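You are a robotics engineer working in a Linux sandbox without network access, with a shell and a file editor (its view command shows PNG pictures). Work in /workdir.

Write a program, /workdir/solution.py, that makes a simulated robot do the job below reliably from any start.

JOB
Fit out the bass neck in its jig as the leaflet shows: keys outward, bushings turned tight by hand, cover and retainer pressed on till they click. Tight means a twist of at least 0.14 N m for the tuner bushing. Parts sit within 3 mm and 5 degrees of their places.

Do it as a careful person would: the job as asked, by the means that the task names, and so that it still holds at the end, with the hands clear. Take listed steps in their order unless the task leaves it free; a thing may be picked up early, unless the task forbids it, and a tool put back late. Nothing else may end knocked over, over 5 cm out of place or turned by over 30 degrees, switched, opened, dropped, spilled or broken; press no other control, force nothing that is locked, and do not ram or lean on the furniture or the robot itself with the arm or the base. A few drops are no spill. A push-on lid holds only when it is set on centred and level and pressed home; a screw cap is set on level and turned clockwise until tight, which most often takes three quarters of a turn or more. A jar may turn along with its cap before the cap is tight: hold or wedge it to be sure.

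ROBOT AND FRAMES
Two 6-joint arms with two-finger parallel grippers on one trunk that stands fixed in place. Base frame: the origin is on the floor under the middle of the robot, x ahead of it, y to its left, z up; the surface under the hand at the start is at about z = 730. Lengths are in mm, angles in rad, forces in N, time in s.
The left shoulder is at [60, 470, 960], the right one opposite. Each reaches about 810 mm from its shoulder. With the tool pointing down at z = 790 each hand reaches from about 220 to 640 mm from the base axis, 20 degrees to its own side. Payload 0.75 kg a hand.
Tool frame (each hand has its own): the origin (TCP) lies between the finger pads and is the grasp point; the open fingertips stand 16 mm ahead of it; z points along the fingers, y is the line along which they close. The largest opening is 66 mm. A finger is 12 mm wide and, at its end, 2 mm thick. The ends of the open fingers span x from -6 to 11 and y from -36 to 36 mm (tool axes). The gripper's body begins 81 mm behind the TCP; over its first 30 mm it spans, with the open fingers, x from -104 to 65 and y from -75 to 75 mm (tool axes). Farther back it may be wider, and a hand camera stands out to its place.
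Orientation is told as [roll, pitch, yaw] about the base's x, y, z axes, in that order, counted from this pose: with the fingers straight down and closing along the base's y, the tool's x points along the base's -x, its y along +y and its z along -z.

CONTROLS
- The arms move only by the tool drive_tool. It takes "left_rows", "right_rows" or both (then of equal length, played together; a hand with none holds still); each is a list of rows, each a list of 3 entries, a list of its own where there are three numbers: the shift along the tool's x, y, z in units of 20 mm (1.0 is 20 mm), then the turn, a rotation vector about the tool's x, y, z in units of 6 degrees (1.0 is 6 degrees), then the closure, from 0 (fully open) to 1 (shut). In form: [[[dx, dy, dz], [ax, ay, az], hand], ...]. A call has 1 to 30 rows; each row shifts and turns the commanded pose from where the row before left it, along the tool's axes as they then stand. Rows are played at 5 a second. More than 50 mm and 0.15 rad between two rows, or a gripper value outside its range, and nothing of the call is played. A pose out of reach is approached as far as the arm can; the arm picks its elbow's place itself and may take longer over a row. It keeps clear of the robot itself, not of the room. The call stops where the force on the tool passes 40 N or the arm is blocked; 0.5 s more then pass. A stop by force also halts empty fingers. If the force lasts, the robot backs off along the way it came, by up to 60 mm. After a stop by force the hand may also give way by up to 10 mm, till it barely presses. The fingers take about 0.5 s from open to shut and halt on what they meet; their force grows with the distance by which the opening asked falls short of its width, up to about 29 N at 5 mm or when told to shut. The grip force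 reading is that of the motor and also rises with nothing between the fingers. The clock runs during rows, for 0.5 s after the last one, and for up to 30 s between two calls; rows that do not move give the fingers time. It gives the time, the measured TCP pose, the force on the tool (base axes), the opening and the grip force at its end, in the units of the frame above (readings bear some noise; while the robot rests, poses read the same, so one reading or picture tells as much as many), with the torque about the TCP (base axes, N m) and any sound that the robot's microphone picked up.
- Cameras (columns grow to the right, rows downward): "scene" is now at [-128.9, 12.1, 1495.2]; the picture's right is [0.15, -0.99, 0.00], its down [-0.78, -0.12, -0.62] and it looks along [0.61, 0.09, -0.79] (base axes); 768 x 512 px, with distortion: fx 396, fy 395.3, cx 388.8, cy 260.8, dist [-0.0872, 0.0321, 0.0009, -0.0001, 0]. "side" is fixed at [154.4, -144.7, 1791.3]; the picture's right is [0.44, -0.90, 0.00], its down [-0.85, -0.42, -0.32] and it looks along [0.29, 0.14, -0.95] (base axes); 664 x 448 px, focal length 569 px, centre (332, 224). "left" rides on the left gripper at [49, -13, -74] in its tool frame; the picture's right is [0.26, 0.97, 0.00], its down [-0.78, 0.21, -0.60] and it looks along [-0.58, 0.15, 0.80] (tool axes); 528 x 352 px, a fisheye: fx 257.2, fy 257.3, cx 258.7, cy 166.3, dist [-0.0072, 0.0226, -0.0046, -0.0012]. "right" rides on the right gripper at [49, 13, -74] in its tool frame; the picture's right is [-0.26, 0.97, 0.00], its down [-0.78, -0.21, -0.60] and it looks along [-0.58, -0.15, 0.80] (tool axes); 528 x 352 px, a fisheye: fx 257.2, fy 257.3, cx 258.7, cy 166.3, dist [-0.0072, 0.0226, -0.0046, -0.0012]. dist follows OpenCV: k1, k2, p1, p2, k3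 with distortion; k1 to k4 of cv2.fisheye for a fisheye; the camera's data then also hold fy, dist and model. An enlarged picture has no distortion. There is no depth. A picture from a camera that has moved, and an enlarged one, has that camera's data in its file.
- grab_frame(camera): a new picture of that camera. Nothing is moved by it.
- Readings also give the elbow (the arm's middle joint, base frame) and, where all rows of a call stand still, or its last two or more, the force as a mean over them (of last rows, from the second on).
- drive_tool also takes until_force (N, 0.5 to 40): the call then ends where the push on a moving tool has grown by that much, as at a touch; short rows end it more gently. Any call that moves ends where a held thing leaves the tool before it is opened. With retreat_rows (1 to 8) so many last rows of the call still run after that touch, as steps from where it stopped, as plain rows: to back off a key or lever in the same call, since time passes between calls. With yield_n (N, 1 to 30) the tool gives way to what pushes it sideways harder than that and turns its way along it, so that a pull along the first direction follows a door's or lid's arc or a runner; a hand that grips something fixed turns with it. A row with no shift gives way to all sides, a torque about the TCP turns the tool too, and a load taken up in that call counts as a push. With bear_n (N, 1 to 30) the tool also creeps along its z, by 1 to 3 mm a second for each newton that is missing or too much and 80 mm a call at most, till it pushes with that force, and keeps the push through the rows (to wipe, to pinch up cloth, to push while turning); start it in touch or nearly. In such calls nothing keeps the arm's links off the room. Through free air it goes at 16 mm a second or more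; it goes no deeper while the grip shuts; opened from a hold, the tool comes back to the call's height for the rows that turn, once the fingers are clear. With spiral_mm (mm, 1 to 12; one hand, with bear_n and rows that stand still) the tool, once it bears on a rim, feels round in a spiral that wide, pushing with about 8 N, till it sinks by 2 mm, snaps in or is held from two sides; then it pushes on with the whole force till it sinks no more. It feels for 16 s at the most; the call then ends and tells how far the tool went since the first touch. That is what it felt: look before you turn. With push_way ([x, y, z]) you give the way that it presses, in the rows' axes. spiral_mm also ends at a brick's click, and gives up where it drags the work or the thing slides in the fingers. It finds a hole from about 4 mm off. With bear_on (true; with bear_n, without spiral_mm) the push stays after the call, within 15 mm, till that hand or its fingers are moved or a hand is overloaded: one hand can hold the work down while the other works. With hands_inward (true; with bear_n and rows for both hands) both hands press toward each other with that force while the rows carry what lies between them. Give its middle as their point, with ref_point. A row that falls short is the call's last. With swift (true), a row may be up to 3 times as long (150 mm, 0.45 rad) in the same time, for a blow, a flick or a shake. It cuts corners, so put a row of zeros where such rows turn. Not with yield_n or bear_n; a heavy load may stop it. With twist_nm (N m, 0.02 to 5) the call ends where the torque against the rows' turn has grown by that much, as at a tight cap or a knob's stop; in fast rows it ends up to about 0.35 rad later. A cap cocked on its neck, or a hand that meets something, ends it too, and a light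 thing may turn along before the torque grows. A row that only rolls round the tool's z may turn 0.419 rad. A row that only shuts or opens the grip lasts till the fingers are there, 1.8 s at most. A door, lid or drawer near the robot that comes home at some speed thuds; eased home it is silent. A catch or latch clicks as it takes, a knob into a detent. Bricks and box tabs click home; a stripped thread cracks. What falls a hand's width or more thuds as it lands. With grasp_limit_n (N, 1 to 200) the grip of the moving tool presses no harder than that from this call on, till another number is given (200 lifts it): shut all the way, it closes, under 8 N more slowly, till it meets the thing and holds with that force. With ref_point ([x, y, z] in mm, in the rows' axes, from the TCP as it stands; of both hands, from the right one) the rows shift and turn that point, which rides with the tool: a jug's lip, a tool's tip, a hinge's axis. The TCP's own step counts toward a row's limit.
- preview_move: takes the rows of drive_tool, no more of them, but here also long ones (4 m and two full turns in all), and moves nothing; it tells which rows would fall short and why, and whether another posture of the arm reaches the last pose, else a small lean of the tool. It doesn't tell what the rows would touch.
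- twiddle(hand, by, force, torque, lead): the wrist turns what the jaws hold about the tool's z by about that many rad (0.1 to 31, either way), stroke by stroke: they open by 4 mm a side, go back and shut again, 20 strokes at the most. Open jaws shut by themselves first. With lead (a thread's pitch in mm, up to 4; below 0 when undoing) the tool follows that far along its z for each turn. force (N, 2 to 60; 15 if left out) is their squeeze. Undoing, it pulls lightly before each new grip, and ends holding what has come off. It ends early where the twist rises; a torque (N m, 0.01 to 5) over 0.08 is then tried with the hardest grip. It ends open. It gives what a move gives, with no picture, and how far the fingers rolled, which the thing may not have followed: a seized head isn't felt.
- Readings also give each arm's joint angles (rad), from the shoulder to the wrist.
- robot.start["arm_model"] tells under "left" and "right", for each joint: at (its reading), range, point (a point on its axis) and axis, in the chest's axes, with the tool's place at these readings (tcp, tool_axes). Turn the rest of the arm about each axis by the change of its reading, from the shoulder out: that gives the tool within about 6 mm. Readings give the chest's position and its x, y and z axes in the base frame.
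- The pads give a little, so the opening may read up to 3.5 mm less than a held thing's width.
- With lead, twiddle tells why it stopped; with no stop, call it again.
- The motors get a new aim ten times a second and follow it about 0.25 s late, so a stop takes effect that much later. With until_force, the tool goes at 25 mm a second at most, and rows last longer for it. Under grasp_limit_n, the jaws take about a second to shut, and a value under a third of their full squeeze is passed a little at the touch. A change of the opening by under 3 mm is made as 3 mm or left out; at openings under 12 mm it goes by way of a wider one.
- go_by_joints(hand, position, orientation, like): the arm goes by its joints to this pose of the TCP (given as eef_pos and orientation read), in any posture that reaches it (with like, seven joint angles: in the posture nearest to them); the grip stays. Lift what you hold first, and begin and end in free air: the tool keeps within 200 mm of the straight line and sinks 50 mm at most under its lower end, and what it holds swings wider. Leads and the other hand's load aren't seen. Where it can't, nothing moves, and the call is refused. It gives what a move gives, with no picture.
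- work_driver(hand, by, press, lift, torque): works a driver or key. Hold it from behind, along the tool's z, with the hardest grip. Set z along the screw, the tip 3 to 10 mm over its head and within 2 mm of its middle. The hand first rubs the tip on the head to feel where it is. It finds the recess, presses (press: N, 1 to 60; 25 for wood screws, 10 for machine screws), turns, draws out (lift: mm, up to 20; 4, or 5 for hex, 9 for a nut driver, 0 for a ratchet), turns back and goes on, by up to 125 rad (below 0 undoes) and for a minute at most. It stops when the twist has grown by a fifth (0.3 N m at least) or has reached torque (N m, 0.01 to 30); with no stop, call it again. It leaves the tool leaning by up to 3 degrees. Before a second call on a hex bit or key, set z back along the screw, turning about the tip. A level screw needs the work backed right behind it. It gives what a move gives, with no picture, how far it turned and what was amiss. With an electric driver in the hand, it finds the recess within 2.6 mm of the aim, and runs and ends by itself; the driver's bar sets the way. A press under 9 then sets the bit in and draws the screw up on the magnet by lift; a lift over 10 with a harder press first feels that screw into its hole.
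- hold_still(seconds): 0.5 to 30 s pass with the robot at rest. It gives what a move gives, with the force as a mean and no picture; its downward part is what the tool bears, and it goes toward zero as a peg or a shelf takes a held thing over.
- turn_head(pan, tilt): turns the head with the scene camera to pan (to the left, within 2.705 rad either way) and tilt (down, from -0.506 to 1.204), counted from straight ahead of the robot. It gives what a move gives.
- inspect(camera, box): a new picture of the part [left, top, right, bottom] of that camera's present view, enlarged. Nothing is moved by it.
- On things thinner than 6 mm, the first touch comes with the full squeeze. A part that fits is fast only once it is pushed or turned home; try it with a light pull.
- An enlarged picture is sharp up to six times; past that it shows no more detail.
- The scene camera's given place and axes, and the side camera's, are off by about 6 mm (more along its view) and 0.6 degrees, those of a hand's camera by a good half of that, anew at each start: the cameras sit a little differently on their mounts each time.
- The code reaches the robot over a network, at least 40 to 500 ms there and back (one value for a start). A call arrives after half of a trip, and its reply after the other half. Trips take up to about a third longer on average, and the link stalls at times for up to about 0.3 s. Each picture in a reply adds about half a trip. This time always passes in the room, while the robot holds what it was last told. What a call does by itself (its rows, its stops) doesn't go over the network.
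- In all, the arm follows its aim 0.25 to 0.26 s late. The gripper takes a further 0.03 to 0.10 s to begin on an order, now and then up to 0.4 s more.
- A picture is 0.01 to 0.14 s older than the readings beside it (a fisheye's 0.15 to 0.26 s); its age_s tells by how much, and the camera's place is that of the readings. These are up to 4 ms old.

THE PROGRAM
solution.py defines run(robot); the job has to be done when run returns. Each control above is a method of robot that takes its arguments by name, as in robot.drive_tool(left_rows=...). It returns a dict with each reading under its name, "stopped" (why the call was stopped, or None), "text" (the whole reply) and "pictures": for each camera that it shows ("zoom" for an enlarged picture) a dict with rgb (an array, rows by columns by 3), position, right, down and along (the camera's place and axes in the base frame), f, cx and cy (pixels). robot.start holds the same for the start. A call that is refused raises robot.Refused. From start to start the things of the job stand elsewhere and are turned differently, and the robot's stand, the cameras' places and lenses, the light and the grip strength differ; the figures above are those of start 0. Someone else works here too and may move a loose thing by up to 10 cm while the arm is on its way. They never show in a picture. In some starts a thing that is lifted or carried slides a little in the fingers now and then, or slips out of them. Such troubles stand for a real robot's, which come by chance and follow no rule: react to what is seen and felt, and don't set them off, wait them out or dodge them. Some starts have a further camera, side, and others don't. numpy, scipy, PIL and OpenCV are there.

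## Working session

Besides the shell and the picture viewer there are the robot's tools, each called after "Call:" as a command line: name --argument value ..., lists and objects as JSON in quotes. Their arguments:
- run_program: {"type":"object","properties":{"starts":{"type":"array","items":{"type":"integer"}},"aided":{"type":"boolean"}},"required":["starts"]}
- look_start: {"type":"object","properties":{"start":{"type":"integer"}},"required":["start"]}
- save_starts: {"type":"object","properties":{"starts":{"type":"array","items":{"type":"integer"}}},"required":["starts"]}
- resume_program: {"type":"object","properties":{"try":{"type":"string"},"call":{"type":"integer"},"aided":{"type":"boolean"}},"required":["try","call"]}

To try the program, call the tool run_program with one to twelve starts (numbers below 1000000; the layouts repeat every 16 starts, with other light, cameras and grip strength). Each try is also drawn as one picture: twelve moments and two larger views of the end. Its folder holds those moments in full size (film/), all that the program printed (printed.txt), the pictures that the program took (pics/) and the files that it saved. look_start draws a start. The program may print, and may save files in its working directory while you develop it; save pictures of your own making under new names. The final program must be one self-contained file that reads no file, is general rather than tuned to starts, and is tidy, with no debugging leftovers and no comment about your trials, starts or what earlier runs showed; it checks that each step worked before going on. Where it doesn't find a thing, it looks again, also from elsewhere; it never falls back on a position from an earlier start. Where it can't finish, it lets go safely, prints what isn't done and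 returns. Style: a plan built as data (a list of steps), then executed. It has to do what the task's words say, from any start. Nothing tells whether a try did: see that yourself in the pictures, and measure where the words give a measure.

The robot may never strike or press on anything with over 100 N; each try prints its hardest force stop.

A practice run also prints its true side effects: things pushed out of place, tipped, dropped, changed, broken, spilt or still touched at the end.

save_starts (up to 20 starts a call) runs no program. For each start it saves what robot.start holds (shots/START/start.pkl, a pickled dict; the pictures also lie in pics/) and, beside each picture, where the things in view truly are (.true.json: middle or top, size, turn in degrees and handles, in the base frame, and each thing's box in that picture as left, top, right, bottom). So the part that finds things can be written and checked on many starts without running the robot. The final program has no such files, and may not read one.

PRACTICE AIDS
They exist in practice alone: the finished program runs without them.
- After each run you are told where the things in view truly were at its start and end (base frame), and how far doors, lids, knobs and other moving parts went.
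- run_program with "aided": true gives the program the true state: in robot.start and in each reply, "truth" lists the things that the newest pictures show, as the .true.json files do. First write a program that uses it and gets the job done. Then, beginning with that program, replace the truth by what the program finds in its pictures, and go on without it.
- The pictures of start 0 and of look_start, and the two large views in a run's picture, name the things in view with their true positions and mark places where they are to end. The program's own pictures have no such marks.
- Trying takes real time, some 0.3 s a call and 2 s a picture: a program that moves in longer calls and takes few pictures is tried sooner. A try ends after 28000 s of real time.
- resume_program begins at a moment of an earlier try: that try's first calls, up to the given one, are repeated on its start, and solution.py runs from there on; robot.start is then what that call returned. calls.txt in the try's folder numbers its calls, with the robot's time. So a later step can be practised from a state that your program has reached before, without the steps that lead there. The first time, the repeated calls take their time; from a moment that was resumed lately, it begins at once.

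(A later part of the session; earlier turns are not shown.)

```bash
cd /workdir; cat src/a_geom.py src/b_shape.py src/c_view.py
```

```text
import itertools

import cv2
import numpy as np
from scipy.spatial.transform import Rotation

# ------------------------------------------------------------------ geometry

DEG = np.pi / 180
X, Y, Z = np.eye(3)


def rot(vector):
    return cv2.Rodrigues(np.array(vector, float))[0]


def rotvec(R):
    return Rotation.from_matrix(R).as_rotvec()


def rx(a):
    c, s = np.cos(a), np.sin(a)
    return np.array([[1, 0, 0], [0, c, -s], [0, s, c]])


def ry(a):
    c, s = np.cos(a), np.sin(a)
    return np.array([[c, 0, s], [0, 1, 0], [-s, 0, c]])


def rz(a):
    c, s = np.cos(a), np.sin(a)
    return np.array([[c, -s, 0], [s, c, 0], [0, 0, 1]])


def pose(R=None, p=(0, 0, 0)):
    T = np.eye(4)
    if R is not None:
        T[:3, :3] = R
    T[:3, 3] = p
    return T


def at(x, y, z, yaw=0.0):
    return pose(rz(yaw), (x, y, z))


def inv(T):
    return pose(T[:3, :3].T, -T[:3, :3].T @ T[:3, 3])


def apply(T, points):
    return np.asarray(points, float) @ T[:3, :3].T + T[:3, 3]


def nudged(T, twist):
    """T shifted by twist[:3] and turned about its own origin by twist[3:], in outer axes."""
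    return pose(rot(twist[3:]) @ T[:3, :3], T[:3, 3] + twist[:3])


def shifted(T, shift):
    return pose(T[:3, :3], T[:3, 3] + shift)


def gap(A, B):
    """The twist for which nudged(A, twist) is B."""
    return np.r_[B[:3, 3] - A[:3, 3], rotvec(B[:3, :3] @ A[:3, :3].T)]


def unit(v):
    return v / (np.linalg.norm(v, axis=-1, keepdims=True) + 1e-12)


def length(v):
    return float(np.linalg.norm(v))


def wrap(a, period=2 * np.pi):
    return (a + period / 2) % period - period / 2


def yaw_of(T):
    return np.arctan2(T[1, 0] - T[0, 1], T[0, 0] + T[1, 1])


def angle_between(a, b):
    return float(np.arccos(np.clip(unit(a) @ unit(b), -1, 1)))


def skew(v):
    return np.array([[0, -v[2], v[1]], [v[2], 0, -v[0]], [-v[1], v[0], 0]])


def spread(xy, z, tilt, yaw):
    """Covariance of a pose from its standard deviations (mm, degrees)."""
    return np.diag(np.array([xy, xy, z, tilt * DEG, tilt * DEG, yaw * DEG]) ** 2)


def carry(source, target):
    """The matrix that tells a twist about the point source as one about the point target."""
    A = np.eye(6)
    A[:3, 3:] = -skew(np.asarray(target) - source)
    return A


def both(R):
    """The matrix that turns both halves of a twist."""
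    return np.kron(np.eye(2), R)


def between(A, B, share):
    return nudged(A, share * gap(A, B))
# -------------------------------------------------------------------- shapes


def circle(radius, x=0.0, y=0.0, n=24):
    a = (np.arange(n) + 0.5) * 2 * np.pi / n
    return np.c_[x + radius * np.cos(a), y + radius * np.sin(a)]


def rounded(corners, radius):
    """An anticlockwise convex outline with its corners rounded off."""
    corners, out = np.asarray(corners, float), []
    for before, here, after in zip(np.roll(corners, 1, 0), corners, np.roll(corners, -1, 0)):
        u, v = unit(here - before), unit(after - here)
        turn = np.arctan2(u[0] * v[1] - u[1] * v[0], u @ v)
        centre = here + unit(v - u) * radius / np.cos(turn / 2)
        a = np.arctan2(-u[0], u[1]) + np.linspace(0, turn, 5)
        out.extend(centre + radius * np.c_[np.cos(a), np.sin(a)])
    return np.array(out)


def rectangle(x0, x1, y0, y1, radius=0.0):
    corners = np.array([[x0, y0], [x1, y0], [x1, y1], [x0, y1]], float)
    return rounded(corners, radius) if radius else corners


def ring(outline, z):
    return np.c_[outline, np.broadcast_to(z, len(outline))]


class Shape:
    """A rigid thing as convex solids, with points along the edges that a camera can see."""

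    def __init__(self, step):
        self.step = step
        self.solids = []
        self.rows = []

    def line(self, a, b, face, other_face, smooth=False, weight=1.0, bright=0):
        """An edge between two faces; seen from face, it is brighter on its left (1) or right (-1)."""
        a, b = np.asarray(a, float), np.asarray(b, float)
        size = length(b - a)
        n = max(1, int(round(size / self.step)))
        for k in range(n):
            self.rows.append(np.r_[a + (b - a) * (k + 0.5) / n, (b - a) / size, face, other_face,
                                   smooth, weight * size / n, bright])
        return self

    def mark(self, outline, z, weight=1.0, bright=0, face=Z):
        """The rim of a hole or an inlay in a level face."""
        points = ring(outline, z)
        for a, b in zip(points, np.roll(points, -1, 0)):
            self.line(a, b, face, face, weight=weight, bright=bright * face[2])
        return self

    def loft(self, lower, upper, weights=(1.0, 1.0, 1.0), bright=0):
        """A solid between two rings; weights tell how well its foot, sides and top rim show."""
        after, above = np.roll(lower, -1, 0), np.roll(upper, -1, 0)
        sides = unit(np.cross(above - lower, upper - after))
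        top = unit(np.cross(upper, above).sum(0))
        foot = -unit(np.cross(lower, after).sum(0))
        normals = np.vstack([sides, foot, top])
        corners = np.vstack([lower, upper])
        self.solids.append((normals, (corners @ normals.T).max(0), corners))
        for k, side in enumerate(sides):
            if weights[0]:
                self.line(lower[k], after[k], foot, side, weight=weights[0])
            if weights[1]:
                self.line(lower[k], upper[k], sides[k - 1], side, sides[k - 1] @ side > 0.8, weights[1])
            if weights[2]:
                self.line(upper[k], above[k], top, side, weight=weights[2], bright=bright)
        return self

    def prism(self, outline, z0, z1, weights=(1.0, 1.0, 1.0), bright=0):
        return self.loft(ring(outline, z0), ring(outline, z1), weights, bright)

    def distance(self, points):
        """About how far each point is outside the shape."""
        return np.min([(points @ normals.T - offsets).max(1) for normals, offsets, _ in self.solids], 0)

    def inside(self, points, margin=0.0):
        return self.distance(points) < margin

    def done(self):
        """Pack the edge points, leaving out seams between solids that join flush."""
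        rows = np.array(self.rows).reshape(-1, 15)
        P, A, B = rows[:, 0:3], rows[:, 6:9], rows[:, 9:12]
        seam = self.inside(P, -0.1)
        for one, two in ((A, B), (B, A)):
            beyond = P + 0.3 * unit(two - one * (one * two).sum(1, keepdims=True))
            flush = self.inside(beyond - 0.15 * one) & ~self.inside(beyond + 0.15 * one)
            seam |= flush & ((one * two).sum(1) < 0.8)
        self.rows = rows[~seam]
        self.corners = np.vstack([solid[2] for solid in self.solids] + [P])
        self.balls = [(c.mean(0), np.linalg.norm(c - c.mean(0), axis=1).max()) for _, _, c in self.solids]
        return self

    def hides(self, points, eye, margin=-0.15):
        """Which points lie behind this shape as seen from eye (all in its own frame)."""
        hidden = np.zeros(len(points), bool)
        rays = eye - points
        squares = (rays * rays).sum(1)
        for (normals, offsets, _), (centre, radius) in zip(self.solids, self.balls):
            along = np.clip(((centre - points) * rays).sum(1) / squares, 0, 1)
            miss = points + along[:, None] * rays - centre
            near = np.flatnonzero(~hidden & ((miss * miss).sum(1) < (radius + margin + 1) ** 2))
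            if len(near):
                room = offsets + margin - points[near] @ normals.T
                rate = rays[near] @ normals.T + 1e-9
                enter = np.where(rate < 0, room / rate, 0).max(1)
                leave = np.where(rate > 0, room / rate, 1).min(1)
                hidden[near] = np.maximum(enter, 0) < np.minimum(leave, 1)
        return hidden

    def showing(self, eye):
        """The edge points that face eye and that the shape itself does not hide."""
        rows = self.rows
        rays = eye - rows[:, 0:3]
        one, two = (rays * rows[:, 6:9]).sum(1) > 0, (rays * rows[:, 9:12]).sum(1) > 0
        rows = rows[np.where(rows[:, 12] > 0, one != two, one | two)]
        return rows[~self.hides(rows[:, 0:3], eye)]
# ------------------------------------------------------------------ pictures


class View:
    """A picture with its camera; T is the camera's pose (right, down, along)."""

    def __init__(self, picture):
        u, _, v = np.linalg.svd(np.array([picture["right"], picture["down"], picture["along"]]).T)
        self.T = pose(u @ v, picture["position"])
        self.f = np.array([picture["f"], picture.get("fy", picture["f"])])
        self.c = np.array([picture["cx"], picture["cy"]])
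        self.model = picture.get("model")
        self.k = picture.get("dist")
        self.rgb = np.asarray(picture["rgb"])
        self.size = np.array(self.rgb.shape[1::-1])
        self.image = cv2.GaussianBlur(self.rgb.astype(np.float32), (0, 0), 0.7)
        self.blind = np.zeros(self.rgb.shape[:2], np.uint8)

    @property
    def eye(self):
        return self.T[:3, 3]

    def pixels(self, local):
        k = self.k
        if self.model == "fisheye":
            r = np.hypot(local[..., 0], local[..., 1]) + 1e-9
            t = np.minimum(np.arctan2(r, local[..., 2]), 1.5)
            s = t * t
            scale = t * (1 + s * (k[0] + s * (k[1] + s * (k[2] + s * k[3])))) / r
            return local[..., :2] * scale[..., None] * self.f + self.c
        u = local[..., :2] / np.maximum(local[..., 2:], 1e-3)
        if self.model == "radial":
            x, y = u[..., 0], u[..., 1]
            s = x * x + y * y
            scale = 1 + s * (k[0] + s * (k[1] + s * k[4]))
            u = np.stack([x * scale + 2 * k[2] * x * y + k[3] * (s + 2 * x * x),
                          y * scale + k[2] * (s + 2 * y * y) + 2 * k[3] * x * y], -1)
        return u * self.f + self.c

    def project(self, points):
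        return self.pixels((np.asarray(points, float) - self.eye) @ self.T[:3, :3])

    def within(self, uv, border=3):
        """Which pixels lie in the picture and outside its blind parts."""
        ok = ((uv > border) & (uv < self.size - 1 - border)).all(-1)
        whole = np.where(ok[..., None], uv + 0.5, 0).astype(int)
        return ok & (self.blind[whole[..., 1], whole[..., 0]] == 0)

    def sample(self, uv, image=None):
        uv = np.asarray(uv, np.float32)
        flat = uv.reshape(-1, uv.shape[-2] if uv.ndim > 2 else 1, 2)
        image = self.image if image is None else image
        parts = [cv2.remap(image, flat[k:k + 30000], None, cv2.INTER_LINEAR, borderMode=cv2.BORDER_REPLICATE)
                 for k in range(0, len(flat), 30000)]
        return np.concatenate(parts).reshape(uv.shape[:-1] + image.shape[2:])

    def edges(self, uv, normals, bright, reach, keep=4):
        """Offsets and strengths (0 to 1) of the best edges that cross each search line."""
        steps = np.arange(-reach - 2, reach + 3.0)
        line = uv[:, None] + steps[:, None] * normals[:, None]
        aside = 1.2 * normals[:, None, ::-1] * (1, -1)
        one, two = self.sample(line + aside), self.sample(line - aside)
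        colour = (one + two + self.sample(line)) / 3
        across = np.linalg.norm(colour[:, 2:] - colour[:, :-2], axis=2) / 2
        along = np.linalg.norm(one - two, axis=2)[:, 1:-1] / 2.4
        a, b, c = across[:, :-2], across[:, 1:-1], across[:, 2:]
        contrast = b / (2.0 + 0.04 * colour[:, 2:-2].mean(2))
        strength = contrast ** 2 / (1 + contrast ** 2) / (1 + (along[:, 1:-1] / (0.4 * b + 0.3)) ** 4)
        strength *= (b >= a) & (b > c) & self.within(line[:, 2:-2], 1)
        strength *= (colour[:, 3:-1] - colour[:, 1:-3]).sum(2) * bright[:, None] >= 0
        offsets = steps[2:-2] + 0.5 * (a - c) / np.minimum(a - 2 * b + c, -1e-6)
        best = np.argsort(-strength, 1)[:, :keep]
        strength = np.take_along_axis(strength, best, 1)
        return np.where(strength > 0, np.take_along_axis(offsets, best, 1), 0), strength


class Trace:
    """The edge points of a shape at a pose that one view shows."""

    def __init__(self, view, shape, T, others=(), most=500):
        rows = shape.showing(apply(inv(T), view.eye))
        rows = rows[view.within(view.project(apply(T, rows[:, :3])))]
        for other, place in others:
            back = inv(place)
            rows = rows[~other.hides(apply(back @ T, rows[:, :3]), apply(back, view.eye))]
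        stride = len(rows) // most + 1
        rows = rows[::stride]
        self.view, self.points, self.bright = view, rows[:, :3], rows[:, 14]
        world = apply(T, self.points)
        self.uv = view.project(world)
        tangents = view.project(world + rows[:, 3:6] @ T[:3, :3].T * 0.1) - self.uv
        self.normals = unit(tangents)[:, ::-1] * (1, -1)
        self.span = np.linalg.norm(tangents, axis=1) * 10 * rows[:, 13] * stride
        slopes = np.stack([((view.project(world + 0.1 * e) - self.uv) * self.normals).sum(1) * 10
                           for e in np.eye(3)], 1)
        self.scale = np.linalg.norm(slopes, axis=1)
        self.jacobian = np.c_[slopes, np.cross(world - T[:3, 3], slopes)]
        self.offsets = self.strength = np.zeros((0, 1))

    def search(self, reach):
        if len(self.uv):
            self.offsets, self.strength = self.view.edges(self.uv, self.normals, self.bright, int(reach))
        return self

    def moved(self, T):
        return ((self.view.project(apply(T, self.points)) - self.uv) * self.normals).sum(1)

    def pull(self, moved, blur):
        """For each point: how far its edge lies, and how sure that match is."""
        misses = self.offsets - moved[:, None]
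        weights = self.strength * np.exp(-0.5 * (misses / blur[:, None]) ** 2)
        total = weights.sum(1)
        return (weights * misses).sum(1) / (total + 1e-9), total / (total + 0.15)

    def support(self):
        """Per point, how well an edge of the picture backs it up (0 to 1)."""
        self.search(3)
        slack = np.hypot(0.9, 0.25 * self.scale)
        return (self.strength * np.exp(-0.5 * (self.offsets / slack[:, None]) ** 2)).max(1)


class Fit:
    """A pose, what the edges alone tell about it, the share of them found and their length."""

    def __init__(self, T, information, score, span):
        self.T, self.information, self.score, self.span = T, information, score, span


def rate(view, shape, T, others=()):
    trace = Trace(view, shape, T, others)
    span = trace.span.sum()
    return (trace.support() @ trace.span / span if span else 0.0), span


def refine(view, shape, T, prior, cov, others=(), blurs=(4.0, 2.0, 1.0), noise=0.12):
    """Draw a shape from the pose T onto the picture's edges; prior and cov tell what is expected."""
    firmness, information = np.linalg.inv(cov), np.zeros((6, 6))
    for blur in blurs:
        trace = Trace(view, shape, T, others).search(2.5 * blur + 2)
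        for _ in range(4 if len(trace.uv) else 0):
            miss, sure = trace.pull(trace.moved(T), np.hypot(blur, 0.2 * trace.scale))
            weight = sure * trace.span / 12 / (0.15 * blur ** 2 + (noise * trace.scale) ** 2)
            information = trace.jacobian.T @ (trace.jacobian * weight[:, None])
            drive = firmness @ gap(T, prior) + trace.jacobian.T @ (weight * miss)
            T = nudged(T, 1.3 * np.linalg.solve(firmness + information, drive))
    return Fit(T, information, *rate(view, shape, T, others))


def match(view, shape, prior, cov, others=(), tries=24):
    """The best fit near the expected pose, from as many first guesses as its doubt calls for."""
    trace = Trace(view, shape, prior, others)
    if trace.span.sum() < 30:
        return Fit(prior, np.zeros((6, 6)), 0.0, 0.0)
    doubt = np.sqrt(np.average(((trace.jacobian @ cov) * trace.jacobian).sum(1), weights=trace.span))
    blurs = [b for b in (12.0, 8.0, 5.0, 3.0) if b < 1.5 * doubt][-4:] + [2.0, 1.0]
    guesses = np.random.default_rng(0).multivariate_normal(np.zeros(6), cov, int(np.clip(doubt - 2, 0, tries)))
    fits = [refine(view, shape, nudged(prior, guess), prior, 3 * cov, others, blurs)
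            for guess in [np.zeros(6), *guesses]]
    firmness = np.linalg.inv(cov)
    return max(fits, key=lambda fit: fit.score * min(1.0, 1.3 * fit.span / trace.span.sum())
               - 0.002 * gap(prior, fit.T) @ firmness @ gap(prior, fit.T))
```

```bash
cd /workdir; cat src/d_kin.py src/e_parts.py src/f_belief.py
```

```text
# ---------------------------------------------------------------- kinematics

SIDE = {"left": -1, "right": 1}
DOWN = np.diag([-1.0, 1.0, -1.0])
UPPER_ARM, FOREARM, HAND = np.array([59.55, 0, 300.0]), 300.0, 199.7
JOINT_LOW = np.array([-3.054, -1.815, 0.035, -3.054, -1.833, -3.054])
JOINT_HIGH = np.array([3.054, 1.222, 3.107, 3.054, 2.199, 3.054])


def shoulder(hand):
    return np.array([60.0, -470.0 * SIDE[hand], 960.0])


def chain(hand, q):
    """The tool's pose at these joint angles, with each joint's axis and a point on it."""
    s, base = SIDE[hand], shoulder(hand)
    R0 = rz(s * q[0])
    R1 = R0 @ ry(q[1])
    R2 = R1 @ ry(q[2])
    R3 = R2 @ rz(s * q[3])
    R5 = R3 @ ry(q[4]) @ rz(s * q[5])
    elbow = base + R1 @ UPPER_ARM
    wrist = elbow + R2[:, 2] * FOREARM
    axes = np.array([s * Z, R0[:, 1], R0[:, 1], s * R2[:, 2], R3[:, 1], s * R5[:, 2]])
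    return pose(R5, wrist + R5[:, 2] * HAND), axes, np.array([base, base, elbow, wrist, wrist, wrist])


def joints_for(hand, T):
    """The joint angles for a tool pose, elbow up; None where the arm is too short."""
    s = SIDE[hand]
    w = T[:3, 3] - T[:3, 2] * HAND - shoulder(hand)
    turn, out = np.arctan2(w[1], w[0]), np.hypot(w[0], w[1])
    upper, crook = length(UPPER_ARM), np.arctan2(UPPER_ARM[0], UPPER_ARM[2])
    c = (w @ w - upper ** 2 - FOREARM ** 2) / (2 * upper * FOREARM)
    if abs(c) > 1:
        return None
    bend = np.arccos(c)
    lift = np.arctan2(out, w[2]) - np.arctan2(FOREARM * np.sin(bend), upper + FOREARM * c) - crook
    M = (rz(turn) @ ry(lift + bend + crook)).T @ T[:3, :3]
    return np.array([s * turn, lift, bend + crook, s * np.arctan2(M[1, 2], M[0, 2]),
                     np.arccos(np.clip(M[2, 2], -1, 1)), s * np.arctan2(M[2, 1], -M[2, 0])])


def jacobian(hand, q, point):
    _, axes, origins = chain(hand, q)
    return np.vstack([np.cross(axes, point - origins).T, axes.T])


def mount(hand):
    """The hand camera's nominal pose in the tool frame."""
    s = SIDE[hand]
    along = unit(np.array([-0.5767, -0.154 * s, 0.8023]))
    right = unit(np.cross(Z, along) * -1)
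    return pose(np.c_[right, np.cross(along, right), along], (49, 13 * s, -74))


def tool_reading(reply, hand):
    roll, pitch, yaw = reply[hand + "_orientation"]
    return pose(rz(yaw) @ ry(pitch) @ rx(roll) @ DOWN, reply[hand + "_eef_pos"])


def tool_at(point, yaw=0.0, tilt=0.0):
    """The fingers point down, tipped by tilt toward the heading yaw."""
    return pose(rz(yaw) @ ry(-tilt) @ DOWN, point)
# --------------------------------------------------------------------- parts
# The kit's frame has its origin on the mat under the middle of the neck as it is delivered,
# y along the neck toward its heel and x toward the jig.

TABLE_Z = -10.0
MAT = (-64.0, 457.0, -488.0, 348.0)
JIG_X, POCKET_Z, PLATE_Z, NECK_Z = 145.85, 12.0, 16.3, 27.0
HEAD_Z, SLOT_Z, BOARD_Z = 15.1, 21.7, 26.4
HOLES = [(23.0, -200.3), (23.0, -252.3), (23.0, -304.3), (-23.0, -238.3), (-23.0, -290.3)]
NUT_Y, COVER_Y, RETAINER_XY = -123.0, -162.2, (-13.0, -200.3)
POST_TOP, WASHER_Z, TUBE_Z, HEX_Z, TAB_Z, PIN_Z = 51.5, 2.0, 10.5, 16.8, 9.4, 10.5
WASHER_PEGS = [(72.0, 6.0 + 56 * k) for k in range(5)]
BUSHING_PEGS = [(64.0, -392.2), (108.0, -448.2), (152.0, -392.2), (196.0, -448.2), (240.0, -392.2)]
NUT_TRAY, COVER_FRAME, RETAINER_BLOCK = (-8.0, -392.2), (-16.0, -448.2), (42.0, -448.2)
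UNSEEN = (0, 0, 0)


def around(centre, half_x, half_y, radius=0.0):
    return rectangle(centre[0] - half_x, centre[0] + half_x, centre[1] - half_y, centre[1] + half_y, radius)


def hexagon(across):
    a = np.arange(6) * np.pi / 3
    return across / np.sqrt(3) * np.c_[np.cos(a), np.sin(a)]


def kit_shape():
    """The mat with its holders, the jig and the leaflet."""
    shape = Shape(2.5)
    shape.prism(rectangle(*MAT), TABLE_Z, 0, UNSEEN)
    shape.prism(rectangle(JIG_X - 37.6, JIG_X + 37.6, -188, 325, 6), 0, POCKET_Z, (0, 0, 0.4))
    shape.prism(rectangle(JIG_X - 45.9, JIG_X + 45.9, -330.2, -178.3, 6), 0, PLATE_Z, (0, 0, 1), 1)
    for x, y in HOLES:
        shape.mark(around((JIG_X + x, y - np.sign(x) * 2.5), 13.35, 15.85), PLATE_Z, bright=-1)
    shape.prism(rectangle(JIG_X - 32, JIG_X + 32, 270.3, 314.9), POCKET_Z, NECK_Z, (0.5, 0.5, 1))
    wall = np.array([[31.2, POCKET_Z], [38.1, POCKET_Z], [38.1, 40.4], [34.5, 40.4], [31.2, 36.4]])
    for s, ends in ((1, (312.2, 273.2)), (-1, (273.2, 312.2))):
        shape.loft(*[np.c_[JIG_X + s * wall[:, 0], np.full(5, y), wall[:, 1]] for y in ends])
    shape.prism(around(NUT_TRAY, 28.4, 8.95, 2), 0, 4.4, (0, 0, 1), 1)
    shape.prism(around(COVER_FRAME, 7, 13.5, 1), 0, 9.3, UNSEEN)
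    shape.prism(around(RETAINER_BLOCK, 6.95, 6.95, 2), 0, 9.3, (0, 0, 1), 1)
    for x, y in BUSHING_PEGS:
        shape.prism(circle(4.1, x, y, 12), 0, 7.9, (0, 0.5, 1), 1)
    for x, y in WASHER_PEGS:
        shape.prism(circle(8.0, x, y, 12), 0, 8, UNSEEN).prism(circle(5.05, x, y, 12), 8, 11.2, (0, 0, 1), 1)
    shape.loft(ring(rectangle(270, 400, -385, -5), 0), ring(rectangle(330, 400, -385, -5), 255), UNSEEN)
    return shape.done()


def neck_half_width(y):
    return 22.4 + 8.0 * (y + 119.9) / 449.2


def neck_shape():
    shape = Shape(2.5)
    tip = rounded([[-41.7, -310.5], [41.7, -331], [41.7, -179], [-41.7, -205.3]], 6)[:10]
    outline = np.vstack([tip, [[41.7, -179], [22.6, -145.3], [-22.6, -145.3], [-41.7, -205.3]]])
    shape.prism(outline, 0, HEAD_Z, (0, 0, 1))
    for x, y in HOLES:
        shape.mark(circle(7.33, x, y), HEAD_Z, bright=-1)
    shape.mark(circle(2.3, *RETAINER_XY, 12), HEAD_Z, bright=-1).mark(around((0, COVER_Y), 3.8, 9.35), HEAD_Z, bright=-1)
    shape.loft(ring(rectangle(-22.6, 22.6, -145.3, -126.1), HEAD_Z), ring(rectangle(-22.5, 22.5, -129, -126.1), 25), UNSEEN)
    shape.prism(rectangle(-22.5, 22.5, -145.3, -119.9), 0, HEAD_Z, UNSEEN)
    shape.prism(rectangle(-22.5, 22.5, -126.1, -119.9), HEAD_Z, SLOT_Z, UNSEEN)
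    shape.prism(np.array([[-22.4, -119.9], [22.4, -119.9], [30.4, 329.3], [-30.4, 329.3]]), 0, BOARD_Z, (0, 0, 0.4))
    for y in -120.2 + 636 * (1 - 2 ** (-np.arange(1, 22) / 12)):
        w = neck_half_width(y) - 1.5
        for s in (1, -1):
            shape.line((-w, y + 1.1 * s, BOARD_Z + 0.3), (w, y + 1.1 * s, BOARD_Z + 0.3), Z, Z, weight=0.4, bright=-s)
    return shape.done()


def tuner_shape():
    """Its origin is under the post; the key points along x."""
    def shaft(radius, x0, x1):
        return [np.c_[np.full(12, x), circle(radius, -11.4, 9, 12)] for x in (x0, x1)]

    key = np.array([[31.8, -6.6], [47, -15.1], [55.5, -12.1], [55.5, 12.1], [47, 15.1], [31.8, 6.6]]) - (0, 11.4)
    shape = Shape(1.5)
    shape.prism(circle(12.9, n=32), 0, 15, (0.3, 0.3, 1)).prism(rectangle(-12.8, 12.8, -17.9, -5.2, 2.5), 0, 15, (0.3, 0.3, 1))
    shape.prism(circle(6.8), 15, 18.7, (0.3, 0, 0.5)).prism(circle(4.6), 18.7, 40, (0, 1, 0))
    shape.prism(circle(3.6), 40, 47, UNSEEN).prism(circle(4.7), 47, 50.5, (0, 1, 0.5))
    shape.loft(ring(circle(4.7), 50.5), ring(circle(3.6), POST_TOP), (0, 0, 1))
    shape.loft(*shaft(4.2, 12, 16.7), (0, 0.5, 0.3)).loft(*shaft(2.5, 16.7, 33), (0, 0.5, 0))
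    return shape.prism(rounded(key, 3), 6.5, 11.4, (0.2, 0, 1)).done()


def washer_shape():
    shape = Shape(1.0).prism(circle(10.75, n=32), 0, WASHER_Z, (0.5, 0, 1))
    return shape.mark(circle(6.0), WASHER_Z, 0.5).done()


def bushing_shape():
    shape = Shape(1.0).prism(circle(5.9), 0, TUBE_Z, (0.5, 0.5, 0)).prism(hexagon(18.9), TUBE_Z, HEX_Z, (0.5, 0.3, 1))
    shape.prism(circle(9.3), HEX_Z, 17.4, (0, 0, 1))
    return shape.mark(circle(5.0), 17.4).mark(circle(5.0), 0, face=-Z).done()


def nut_shape():
    return Shape(1.0).prism(around((0, 0), 22.65, 2.5), 0, 9, (0.5, 0.5, 1)).done()


def cover_shape():
    """Its wide end points along y."""
    def outline(grown):
        return rounded([[-5.45 - grown, -15 - grown], [5.45 + grown, -15 - grown],
                        [10.3 + grown, 15 + grown], [-10.3 - grown, 15 + grown]], 1.8 + grown)

    shape = Shape(1.0).prism(around((0, 0), 3.5, 9), 0, TAB_Z, (0.5, 0.5, 0))
    shape.prism(outline(0.7), TAB_Z, 11.7, (1, 0, 0.3))
    return shape.loft(ring(outline(0.7), 11.7), ring(outline(0), 12.4), (0, 0, 0.7)).done()


def retainer_shape():
    shape = Shape(1.0).prism(circle(2.0, n=12), 0, PIN_Z, (0.5, 1, 0)).prism(circle(8.0), PIN_Z, 17.7, (1, 1, 0.5))
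    return shape.loft(ring(circle(8.0), 17.7), ring(circle(7.1), 18.6), (0, 0, 1)).done()


def finger_shape(side):
    """One finger in the tool's frame, with the hand shut."""
    def section(x0, x1, y0, y1, z):
        return ring(rectangle(x0, x1, *sorted((side * y0, side * y1))), z)

    shape = Shape(1.5).loft(section(-21.7, 19.3, 5.5, 27, -40), section(-1.5, 8.9, 0, 0.7, 16), (0, 1, 1))
    return shape.loft(section(-29, 27, 7, 30, -81), section(-29, 27, 5.5, 27, -40), UNSEEN).done()
# -------------------------------------------------------------------- belief


class Belief:
    """Poses and errors, six numbers each, that are estimated together by a Kalman filter."""

    def __init__(self):
        self.values, self.slots, self.cov = {}, {}, np.zeros((0, 0))

    def __getitem__(self, key):
        return self.values[key]

    def set(self, key, value, cov):
        if key not in self.slots:
            self.slots[key] = slice(len(self.cov), len(self.cov) + 6)
            self.cov = np.pad(self.cov, (0, 6))
        self.values[key] = np.array(value, float)
        self.fade(key, 0.0, cov)

    def fade(self, key, kept, cov):
        """Keep only a share of what is known about an entry, and add new doubt."""
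        slot = self.slots[key]
        self.cov[slot] *= kept
        self.cov[:, slot] *= kept
        self.cov[slot, slot] += cov

    def matrix(self, slopes):
        H = np.zeros((6, len(self.cov)))
        for key, slope in slopes.items():
            H[:, self.slots[key]] = slope
        return H

    def doubt(self, slopes):
        """The covariance of a twist that depends on the entries by these slopes."""
        H = self.matrix(slopes)
        return H @ self.cov @ H.T

    def learn(self, slopes, information, drive):
        H = self.matrix(slopes)
        gain = self.cov @ H.T @ np.linalg.inv(np.eye(6) + information @ H @ self.cov @ H.T)
        change = gain @ drive
        self.cov = self.cov - gain @ information @ H @ self.cov
        self.cov = (self.cov + self.cov.T) / 2
        for key, slot in self.slots.items():
            value = self.values[key]
            self.values[key] = nudged(value, change[slot]) if value.ndim == 2 else value + change[slot]
```

```bash
cd /workdir; cat src/g_arm.py src/h_cell.py dev/lib.py; cat /tmp/k.py
```

```text
# ---------------------------------------------------------------------- arms

STIFFNESS = np.array([205.0, 205.0, 205.0, 150.0, 150.0, 150.0]) * 1000
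OPENING = 66.0
LOCAL_DOUBT = spread(0.25, 0.25, 0.08, 0.08)


class Trouble(Exception):
    """A step did not go as planned."""


def droop(hand, q):
    """How far the aim has to lead each joint to hold it, and how much more to move it."""
    T, axes, origins = chain(hand, q)
    weight = np.zeros(6)
    for mass, centre, n in ((0.8, origins[1:3].mean(0), 2), (0.9, origins[2:4].mean(0), 3),
                            (0.9, apply(T, (-8, 0, -115)), 6)):
        weight[:n] += (np.cross(centre - origins[:n], (0, 0, -9.81e-3 * mass)) * axes[:n]).sum(1)
    sag = np.array([0, -3, 0, 0, 0, 0]) - np.array([0, 2.65, 1.5, 6, 6, 0]) * weight
    friction = np.array([2.2, 10 + 1.2 * abs(weight[1]), 4.5, 2.5, 2.5, 2.5])
    return sag / 1000, friction / 1000


class Arm:
    """One arm. Poses are true ones in the kit's frame; aim is the robot's commanded pose."""

    def __init__(self, robot, hand, belief):
        self.robot, self.hand, self.belief = robot, hand, belief
        self.aim = tool_reading(robot.start, hand)
        self.q = joints_for(hand, self.aim)
        self.trim = np.zeros((2, 6))
        self.load = np.zeros(6)
        self.closure = 0.0
        self.held = None
        belief.set((hand, "joints"), np.zeros(6), np.diag([0.015, 0.008, 0.008, 0.04, 0.04, 0.04]) ** 2)
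        belief.set((hand, "mount"), mount(hand), spread(3.5, 3.5, 0.45, 0.45))
        belief.set((hand, "local"), np.zeros(6), LOCAL_DOUBT)
        self.read(robot.start)

    def read(self, reply):
        before, self.reply = self.q, reply
        self.q = joints_for(self.hand, tool_reading(reply, self.hand))
        self.width = reply[self.hand + "_gripper_width"]
        self.force = np.array(reply.get(self.hand + "_mean force", reply[self.hand + "_ft_force"]))
        self.moment = np.array(reply[self.hand + "_moment"])
        kept = np.exp(-length(self.q - before) / 0.8)
        self.belief.values[self.hand, "local"] *= kept
        self.belief.fade((self.hand, "local"), kept, (1 - kept ** 2) * LOCAL_DOUBT)

    def stand(self, base):
        """Take a rough pose of the robot's base, to be refined by the hand's camera."""
        A = carry(apply(base, shoulder(self.hand)), base[:3, 3])
        self.belief.set((self.hand, "base"), base, A @ spread(7, 3, 0.15, 0.5) @ A.T)

    @property
    def base(self):
        return self.belief[self.hand, "base"]

    def place_of(self, q):
        T = self.base @ chain(self.hand, q + self.belief[self.hand, "joints"])[0]
        return nudged(T, self.belief[self.hand, "local"])

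    @property
    def tool(self):
        return self.place_of(self.q)

    def joints(self, T):
        """The joint readings at which the tool is truly at T."""
        q = joints_for(self.hand, inv(self.base) @ nudged(T, -self.belief[self.hand, "local"]))
        if q is None:
            raise Trouble("a place is out of reach")
        return q - self.belief[self.hand, "joints"]

    def slopes(self, point):
        """How the tool's twist about a point depends on the entries of the belief."""
        base, hand = self.base, self.hand
        by_joints = jacobian(hand, self.q + self.belief[hand, "joints"], apply(inv(base), point))
        return {(hand, "base"): carry(base[:3, 3], point), (hand, "joints"): both(base[:3, :3]) @ by_joints,
                (hand, "local"): carry(self.tool[:3, 3], point)}

    def lead(self, q, way, wrench=0.0):
        """The aim that takes the joints to q from the given sides, exerting a wrench at the tool."""
        sag, friction = droop(self.hand, q)
        trim = self.trim.mean(0) + way * (self.trim[1] - self.trim[0]) / 2
        J = both(self.base[:3, :3]) @ jacobian(self.hand, q, chain(self.hand, q)[0][:3, 3])
        return chain(self.hand, q + sag + way * friction + trim + J.T @ (self.load + wrench) / STIFFNESS)[0]

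    def rows_to(self, aims):
        rows = []
        for aim in aims:
            step = inv(self.aim) @ aim
            shift, turn = step[:3, 3], rotvec(step[:3, :3])
            n = int(max(length(shift) / 49, length(turn) / 0.148)) + 1
            rows += [[(rot(-turn * k / n) @ shift / n / 20).tolist(), (turn / n / (6 * DEG)).tolist(), self.closure]
                     for k in range(n)]
            self.aim = aim
        return rows

    def play(self, aims, **options):
        rows = self.rows_to(aims)
        for k in range(0, len(rows), 30):
            self.read(self.robot.drive_tool(**{self.hand + "_rows": rows[k:k + 30]}, **options))
            if self.reply["stopped"]:
                self.aim = tool_reading(self.reply, self.hand)
                raise Trouble(f"the {self.hand} arm {self.reply['stopped']}")

    def follow(self, path, wrench=0.0, rest=True, **options):
        """Go through these joint angles, one a row; with rest the joints are eased at the end."""
        ways = np.clip(np.diff([self.q, *path], axis=0) / 0.0007, -1, 1)
        aims = [self.lead(q, way, wrench) for q, way in zip(path, ways)]
        self.play(aims + aims[-1:] + [self.lead(path[-1], 0.0, wrench)] * rest, **options)
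        return ways[-1]

    def line(self, T, step, start=None):
        """The joint angles along a straight move that slows toward its end."""
        start = self.tool if start is None else start
        twist = gap(start, T)
        n = int(1.5 * max(length(twist[:3]) / step, length(twist[3:]) / min(0.12, step / 150))) + 1
        shares = np.arange(1, n + 1) / n
        return [self.joints(nudged(start, s * twist)) for s in shares * shares * (3 - 2 * shares)]

    def move(self, T, step=15.0, **options):
        self.follow(self.line(T, step), **options)

    def settle(self, T, tolerance=0.5, tries=8, point=(0, 0, 0), step=8.0):
        """Go to T through free air and correct until a point of the tool is that near its place."""
        for _ in range(tries):
            miss = apply(T, point) - apply(self.tool, point)
            if length(miss * (1, 1, 0.5)) < tolerance and length(gap(self.tool, T)[3:]) < 0.02 * tolerance + 0.005:
                return True
            path = self.line(T, step)
            way = self.follow(path)
            short = np.clip(path[-1] - self.q, -0.008, 0.008)
            self.trim += 0.45 * short * np.clip([-way, way], 0, 1)
        return False

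    def grip(self, width, force=200, rows=3):
        """Open or close the fingers where the arm stands."""
        self.closure = float(np.clip(1 - width / OPENING, 0, 1))
        self.play([self.aim] * rows, grasp_limit_n=force)

    def jump(self, T):
        """Go by the joints to T, which also makes the commanded pose known exactly."""
        aim = self.lead(self.joints(T), 0.0)
        angles = Rotation.from_matrix(aim[:3, :3] @ DOWN).as_euler("xyz")
        self.read(self.robot.go_by_joints(hand=self.hand, position=aim[:3, 3].tolist(), orientation=angles.tolist()))
        self.aim = aim
# ------------------------------------------------------------ the workplace

FINGERS = [finger_shape(1), finger_shape(-1)]


def fingers_at(width):
    """Each finger's shape with its pose in the tool's frame."""
    return [(shape, at(0, side * width / 2, 0)) for shape, side in zip(FINGERS, (1, -1))]


class Thing:
    """Something whose pose the belief holds: in the kit's frame, or in that of the hand that has it."""

    def __init__(self, kind, shape, belief, T, cov):
        self.kind, self.shape, self.belief = kind, shape, belief
        self.fitted = False
        self.put(T, cov)

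    def put(self, T, cov, holder=None):
        self.holder = holder
        self.belief.set(self, T, cov)

    @property
    def T(self):
        return self.holder.tool @ self.belief[self] if self.holder else self.belief[self]

    @property
    def centre(self):
        return apply(self.T, (self.shape.corners.min(0) + self.shape.corners.max(0)) / 2)


class Cell:
    """The robot with what it knows of the kit."""

    def __init__(self, robot):
        self.robot, self.belief = robot, Belief()
        self.arms = {hand: Arm(robot, hand, self.belief) for hand in SIDE}
        self.kit = Thing("kit", kit_shape(), self.belief, np.eye(4), spread(0.03, 0.03, 0.01, 0.01))
        self.things = [self.kit]

    def hand_view(self, arm, target=None, size=220):
        """A picture from a hand's camera, enlarged round a target if one is given."""
        if target is None:
            reply = self.robot.grab_frame(camera=arm.hand)
        else:
            whole = View(self.robot.start["pictures"][arm.hand])
            whole.T = arm.tool @ self.belief[arm.hand, "mount"]
            middle = np.clip(whole.project(target), size / 2, whole.size - size / 2)
            box = np.r_[middle - size / 2, middle + size / 2].round().astype(int)
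            reply = self.robot.inspect(camera=arm.hand, box=box.tolist())
        return self.placed(View(next(iter(reply["pictures"].values()))), arm)

    def placed(self, view, arm):
        nominal = chain(arm.hand, arm.q)[0] @ mount(arm.hand)
        view.arm, view.turn = arm, pose(nominal[:3, :3].T @ view.T[:3, :3])
        self.aim_view(view)
        return view

    def aim_view(self, view):
        """Give a hand's picture its best known pose and blank out the fingers."""
        arm = view.arm
        view.T = arm.tool @ self.belief[arm.hand, "mount"] @ view.turn
        view.blind[:] = 0
        for shape, place in fingers_at(arm.width):
            for _, _, corners in shape.solids:
                local = apply(inv(view.T) @ arm.tool @ place, corners)
                local[:, 2] = np.maximum(local[:, 2], 5)
                outline = cv2.convexHull(np.clip(view.pixels(local), -3000, 3000).astype(np.int32))
                cv2.fillConvexPoly(view.blind, outline, 1)
        view.blind = cv2.dilate(view.blind, np.ones((7, 7)))

    def seen_slopes(self, view, thing):
        """How the place at which a view shows a thing depends on the entries of the belief."""
        arm, point = view.arm, thing.T[:3, 3]
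        slopes = {thing: both(thing.holder.tool[:3, :3]) if thing.holder else np.eye(6),
                  (arm.hand, "mount"): -carry(view.eye, point) @ both(arm.tool[:3, :3])}
        for mover, sign in ((arm, -1), (thing.holder, 1)):
            for key, slope in (mover.slopes(point) if mover else {}).items():
                slopes[key] = slopes.get(key, 0) + sign * slope
        return slopes

    def measure(self, view, thing, least=0.3):
        """Look for a thing where it is expected, and learn from it if it is there."""
        slopes, prior = self.seen_slopes(view, thing), thing.T
        cov = self.belief.doubt(slopes) + spread(0.03, 0.03, 0.01, 0.01)
        others = [(other.shape, other.T) for other in self.things if other is not thing]
        fit = match(view, thing.shape, prior, cov, others)
        fit.found = fit.score > least
        if fit.found:
            drive = (fit.information + np.linalg.inv(3 * cov)) @ gap(prior, fit.T)
            self.belief.learn(slopes, fit.information, drive)
            self.aim_view(view)
        return fit

    def measure_fingers(self, arm):
        """Learn from the open fingers how the camera sits on the hand."""
        shape = Shape(1.5)
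        for finger, place in fingers_at(arm.width):
            for _, _, corners in finger.solids[:1]:
                shape.loft(*np.split(apply(place, corners), 2), (0, 1, 1))
        shape.done()
        view = self.hand_view(arm, apply(arm.tool, (2, 0, 0)), 264)
        view.T, view.blind[:] = self.belief[arm.hand, "mount"] @ view.turn, 0
        slopes = {(arm.hand, "mount"): -carry(view.eye, np.zeros(3))}
        cov = self.belief.doubt(slopes)
        fit = max((refine(view, shape, at(*shift), np.eye(4), cov, blurs=(8.0, 4.0, 2.0, 1.0))
                   for shift in itertools.product((-3.5, 0, 3.5), repeat=3)), key=lambda fit: fit.score)
        self.belief.learn(slopes, fit.information, (fit.information + np.linalg.inv(cov)) @ gap(np.eye(4), fit.T))
        return fit
import glob, pickle, json, time, os, sys
for _f in sorted(glob.glob('/workdir/src/[a-z]_*.py')): exec(compile(open(_f).read(),_f,'exec'))
exec(open('/workdir/dev/plot.py').read())
np.set_printoptions(precision=2,suppress=True,linewidth=200)
def loadpic(f):
    p=json.load(open(f[:-4]+'.json')); p['rgb']=cv2.imread(f)[...,::-1].copy(); return p
def overlay(view,items,others=(),k=1,box=None,txt=None,gamma=1,col=None):
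    im=view.rgb[...,::-1].copy()
    if gamma!=1: im=(255*(im/255)**gamma).astype(np.uint8)
    x0=y0=0
    if box is not None:
        x0,y0,x1,y1=[int(b) for b in box]; x0=max(x0,0);y0=max(y0,0); im=im[y0:y1,x0:x1]
    if k!=1: im=cv2.resize(im,None,fx=k,fy=k,interpolation=cv2.INTER_CUBIC)
    for shape,T in items:
        t=Trace(view,shape,T,others,most=3000)
        if not len(t.uv): continue
        s=t.support()
        for u,q in zip(t.uv,s):
            p=((u-(x0,y0)+.5)*k-.5)*16
            cv2.circle(im,(int(p[0]),int(p[1])),10,col or ((255,255,0) if q>.4 else (0,0,255)),-1,cv2.LINE_AA,4)
    if txt: cv2.putText(im,txt,(5,15),0,.5,(0,255,255))
    return im
def bundle(build,par,free,shots,blurs=(4,3,2,1.5,1,1),sig=3.0,verbose=True,shared=None):
    """build(par)->Shape with a fixed row topology (use RAW rows). shots: list of dict(view,T,cov,others)."""
    par=dict(par); par0=dict(par)
    for s in shots: s.setdefault('prior',s['T'].copy())
    class Fixed:
        counts=None
    orig=Shape.line
    def make(p,record):
        if record: Fixed.counts=[]
        it=iter(Fixed.counts)
        def line(self,a,b,face,other,smooth=False,weight=1.0):
            a,b=np.asarray(a,float),np.asarray(b,float); size=length(b-a)
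            if record: n=max(1,int(round(size/self.step))); Fixed.counts.append(n)
            else: n=next(it)
            for k in range(n): self.rows.append(np.r_[a+(b-a)*(k+.5)/n,(b-a)/size,face,other,smooth,weight*size/n])
            return self
        Shape.line=line; done=Shape.done
        raw=[]
        def d(self): raw.append(np.array(self.rows)[:,:3]); return done(self) if record else self
        Shape.done=d
        try: S=build(p)
        finally: Shape.line=orig; Shape.done=done
        return S,raw[-1]
    from scipy.spatial import cKDTree
    n=len(free)
    for blur in blurs:
        S,raw=make(par,True); tree=cKDTree(raw)
        dP=np.stack([(make({**par,k:par[k]+.01},False)[1]-raw)/.01 for k in free],-1) if n else np.zeros(raw.shape+(0,))
        trs=[]
        for s in shots:
            for v in s.get('views',[s.get('view')]):
                t=Trace(v,S,s['T'],s.get('others',()),most=1500).search(2.5*blur+2)
                if not len(t.uv): continue
                idx=tree.query(t.points)[1]
                Jp=np.einsum('ni,nik->nk',t.jacobian[:,:3]@s['T'][:3,:3],dP[idx]); trs.append(([id(x) for x in shots].index(id(s)),t,Jp))
        m=0 if shared is None else len(shared); N=n+6*len(shots)+m; x=np.zeros(N)
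        for _ in range(6):
            H=np.zeros((N,N)); b=np.zeros(N)
            H[:n,:n]+=np.eye(n)/sig**2; b[:n]+=(np.array([par0[k]-par[k] for k in free])-x[:n])/sig**2
            for j,s in enumerate(shots):
                sl=slice(n+6*j,n+6*j+6); F=np.linalg.inv(s['cov']); ix=np.r_[n+6*j+np.arange(6),N-m+np.arange(m)]; A=np.c_[np.eye(6),-s['G']] if m else np.eye(6)
                H[np.ix_(ix,ix)]+=A.T@F@A; b[ix]+=A.T@F@(gap(s['T'],s['prior'])-A@x[ix])
            if m: H[N-m:,N-m:]+=np.diag(1/shared**2); b[N-m:]-=x[N-m:]/shared**2
            for j,t,Jp in trs:
                ix=np.r_[np.arange(n),n+6*j+np.arange(6)]; J=np.c_[Jp,t.jacobian]
                miss,sure=t.pull(J@x[ix],np.hypot(blur,.15*t.scale)); w=sure*t.span/12/(.15*blur**2+(.1*t.scale)**2)
                H[np.ix_(ix,ix)]+=J.T@(J*w[:,None]); b[ix]+=J.T@(w*miss)
            x+=np.linalg.solve(H,b)
        for i,k in enumerate(free): par[k]+=x[i]
        for j,s in enumerate(shots): s['T']=nudged(s['T'],x[n+6*j:n+6*j+6])
    sd=np.sqrt(np.diag(np.linalg.inv(H)))
    if verbose: print(' '.join(f'{k}={par[k]:.2f}±{sd[i]:.2f}' for i,k in enumerate(free)))
    return par,build(par)
def ortho(view,T,x0,x1,y0,y1,z,k,step=10,gamma=1):
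    Xs,Ys=np.meshgrid(x1-(np.arange((x1-x0)*k)+.5)/k,y1-(np.arange((y1-y0)*k)+.5)/k,indexing='ij')
    uv=view.project(apply(T,np.stack([Xs,Ys,Xs*0+z],-1))).astype(np.float32)
    a=cv2.remap(view.rgb,uv[...,0],uv[...,1],cv2.INTER_CUBIC)[...,::-1].copy()
    if gamma!=1: a=(255*(a/255)**gamma).astype(np.uint8)
    for x in range(x0,x1+1,step): cv2.putText(a,str(x),(2,int((x1-x)*k)+4),0,.35,(0,255,255))
    for y in range(y0,y1+1,step): cv2.putText(a,str(y),(int((y1-y)*k)-14,12),0,.3,(0,255,255))
    for x in range(x0,x1+1,step):
        for y in range(y0,y1+1,step): cv2.circle(a,(int((y1-y)*k),int((x1-x)*k)),1,(0,0,255),-1)
    return a
def ray(view,uv):
    from scipy.optimize import least_squares
    r=least_squares(lambda a: view.pixels(np.r_[a,1.])-uv,np.zeros(2)); return view.T[:3,:3]@unit(np.r_[r.x,1])
def crop(view,box,k,gamma=1,step=20):
    x0,y0,x1,y1=box; im=view.rgb[y0:y1,x0:x1,::-1]; im=(255*(im/255)**gamma).astype(np.uint8)
    im=cv2.resize(im,None,fx=k,fy=k,interpolation=cv2.INTER_CUBIC)
    xs=range(-(-x0//step)*step,x1,step); ys=range(-(-y0//step)*step,y1,step)
    for x in xs: cv2.putText(im,str(x),(int((x-x0+.5)*k)-10,12),0,.35,(0,255,255))
    for y in ys: cv2.putText(im,str(y),(2,int((y-y0+.5)*k)+4),0,.35,(0,255,255))
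    for x in xs:
        for y in ys: cv2.circle(im,(int((x-x0+.5)*k),int((y-y0+.5)*k)),1,(0,0,255),-1)
    return im
def triangulate(obs):
    A=np.zeros((3,3)); b=np.zeros(3); R=[]
    for v,uv in obs:
        d=ray(v,np.array(uv,float)); M=np.eye(3)-np.outer(d,d); A+=M; b+=M@v.eye; R.append((M,v.eye))
    p=np.linalg.solve(A,b); return p,[round(length(M@(p-e)),2) for M,e in R]
exec(open('/workdir/dev/lib.py').read())
log=pickle.load(open('/workdir/runs/012_start10/log.pkl','rb'))
class Fake:
    start=pickle.load(open('shots/10/start.pkl','rb'))
    def inspect(s,camera,box): return {'pictures':{'zoom':s.pic}}
rb=Fake(); c=Cell(rb); B=c.belief
[a.stand(inv(at(296,93,741,.005))) for a in c.arms.values()]
neck=Thing('neck',neck_shape(),B,np.eye(4),spread(1.5,.1,.05,.3)); c.things.append(neck); ims=[]
for h,order in (('right',list(range(16,96,2))),('left',list(range(130,178,2))+list(range(96,130,2)))):
    a=c.arms[h]; a.read(log[order[0]]['r']); rb.pic=log[order[0]]['pic']; f=c.measure_fingers(a); print('fingers',f.score,gap(mount(h),B[h,'mount'])*[1,1,1,57,57,57])
    for n,i in enumerate(order):
        a.read(log[i]['r']); v=c.placed(View(log[i+(n>1)*(n%2)]['pic']),a); t=time.time(); P=apply(a.tool,(0,0,45)); T0=v.T.copy()
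        fs=[c.measure(v,x) for x in (c.kit,neck)]
        d=v.T@inv(T0); print(log[i]['tag'],(apply(d,P)-P).round(1),end=' ')
        if n%7==0: ims.append(overlay(v,[(c.kit.shape,c.kit.T),(neck.shape,neck.T)],txt=str(i)))
    print(B[h,'joints']*57.3,gap(mount(h),B[h,'mount'])*[1,1,1,57,57,57])
print([gap(inv(a.base),at(294,95,740))*[1,1,1,57,57,57] for a in c.arms.values()],gap(np.eye(4),neck.T)*[1,1,1,57,57,57])
grid(ims,4,'/tmp/a.png')
```

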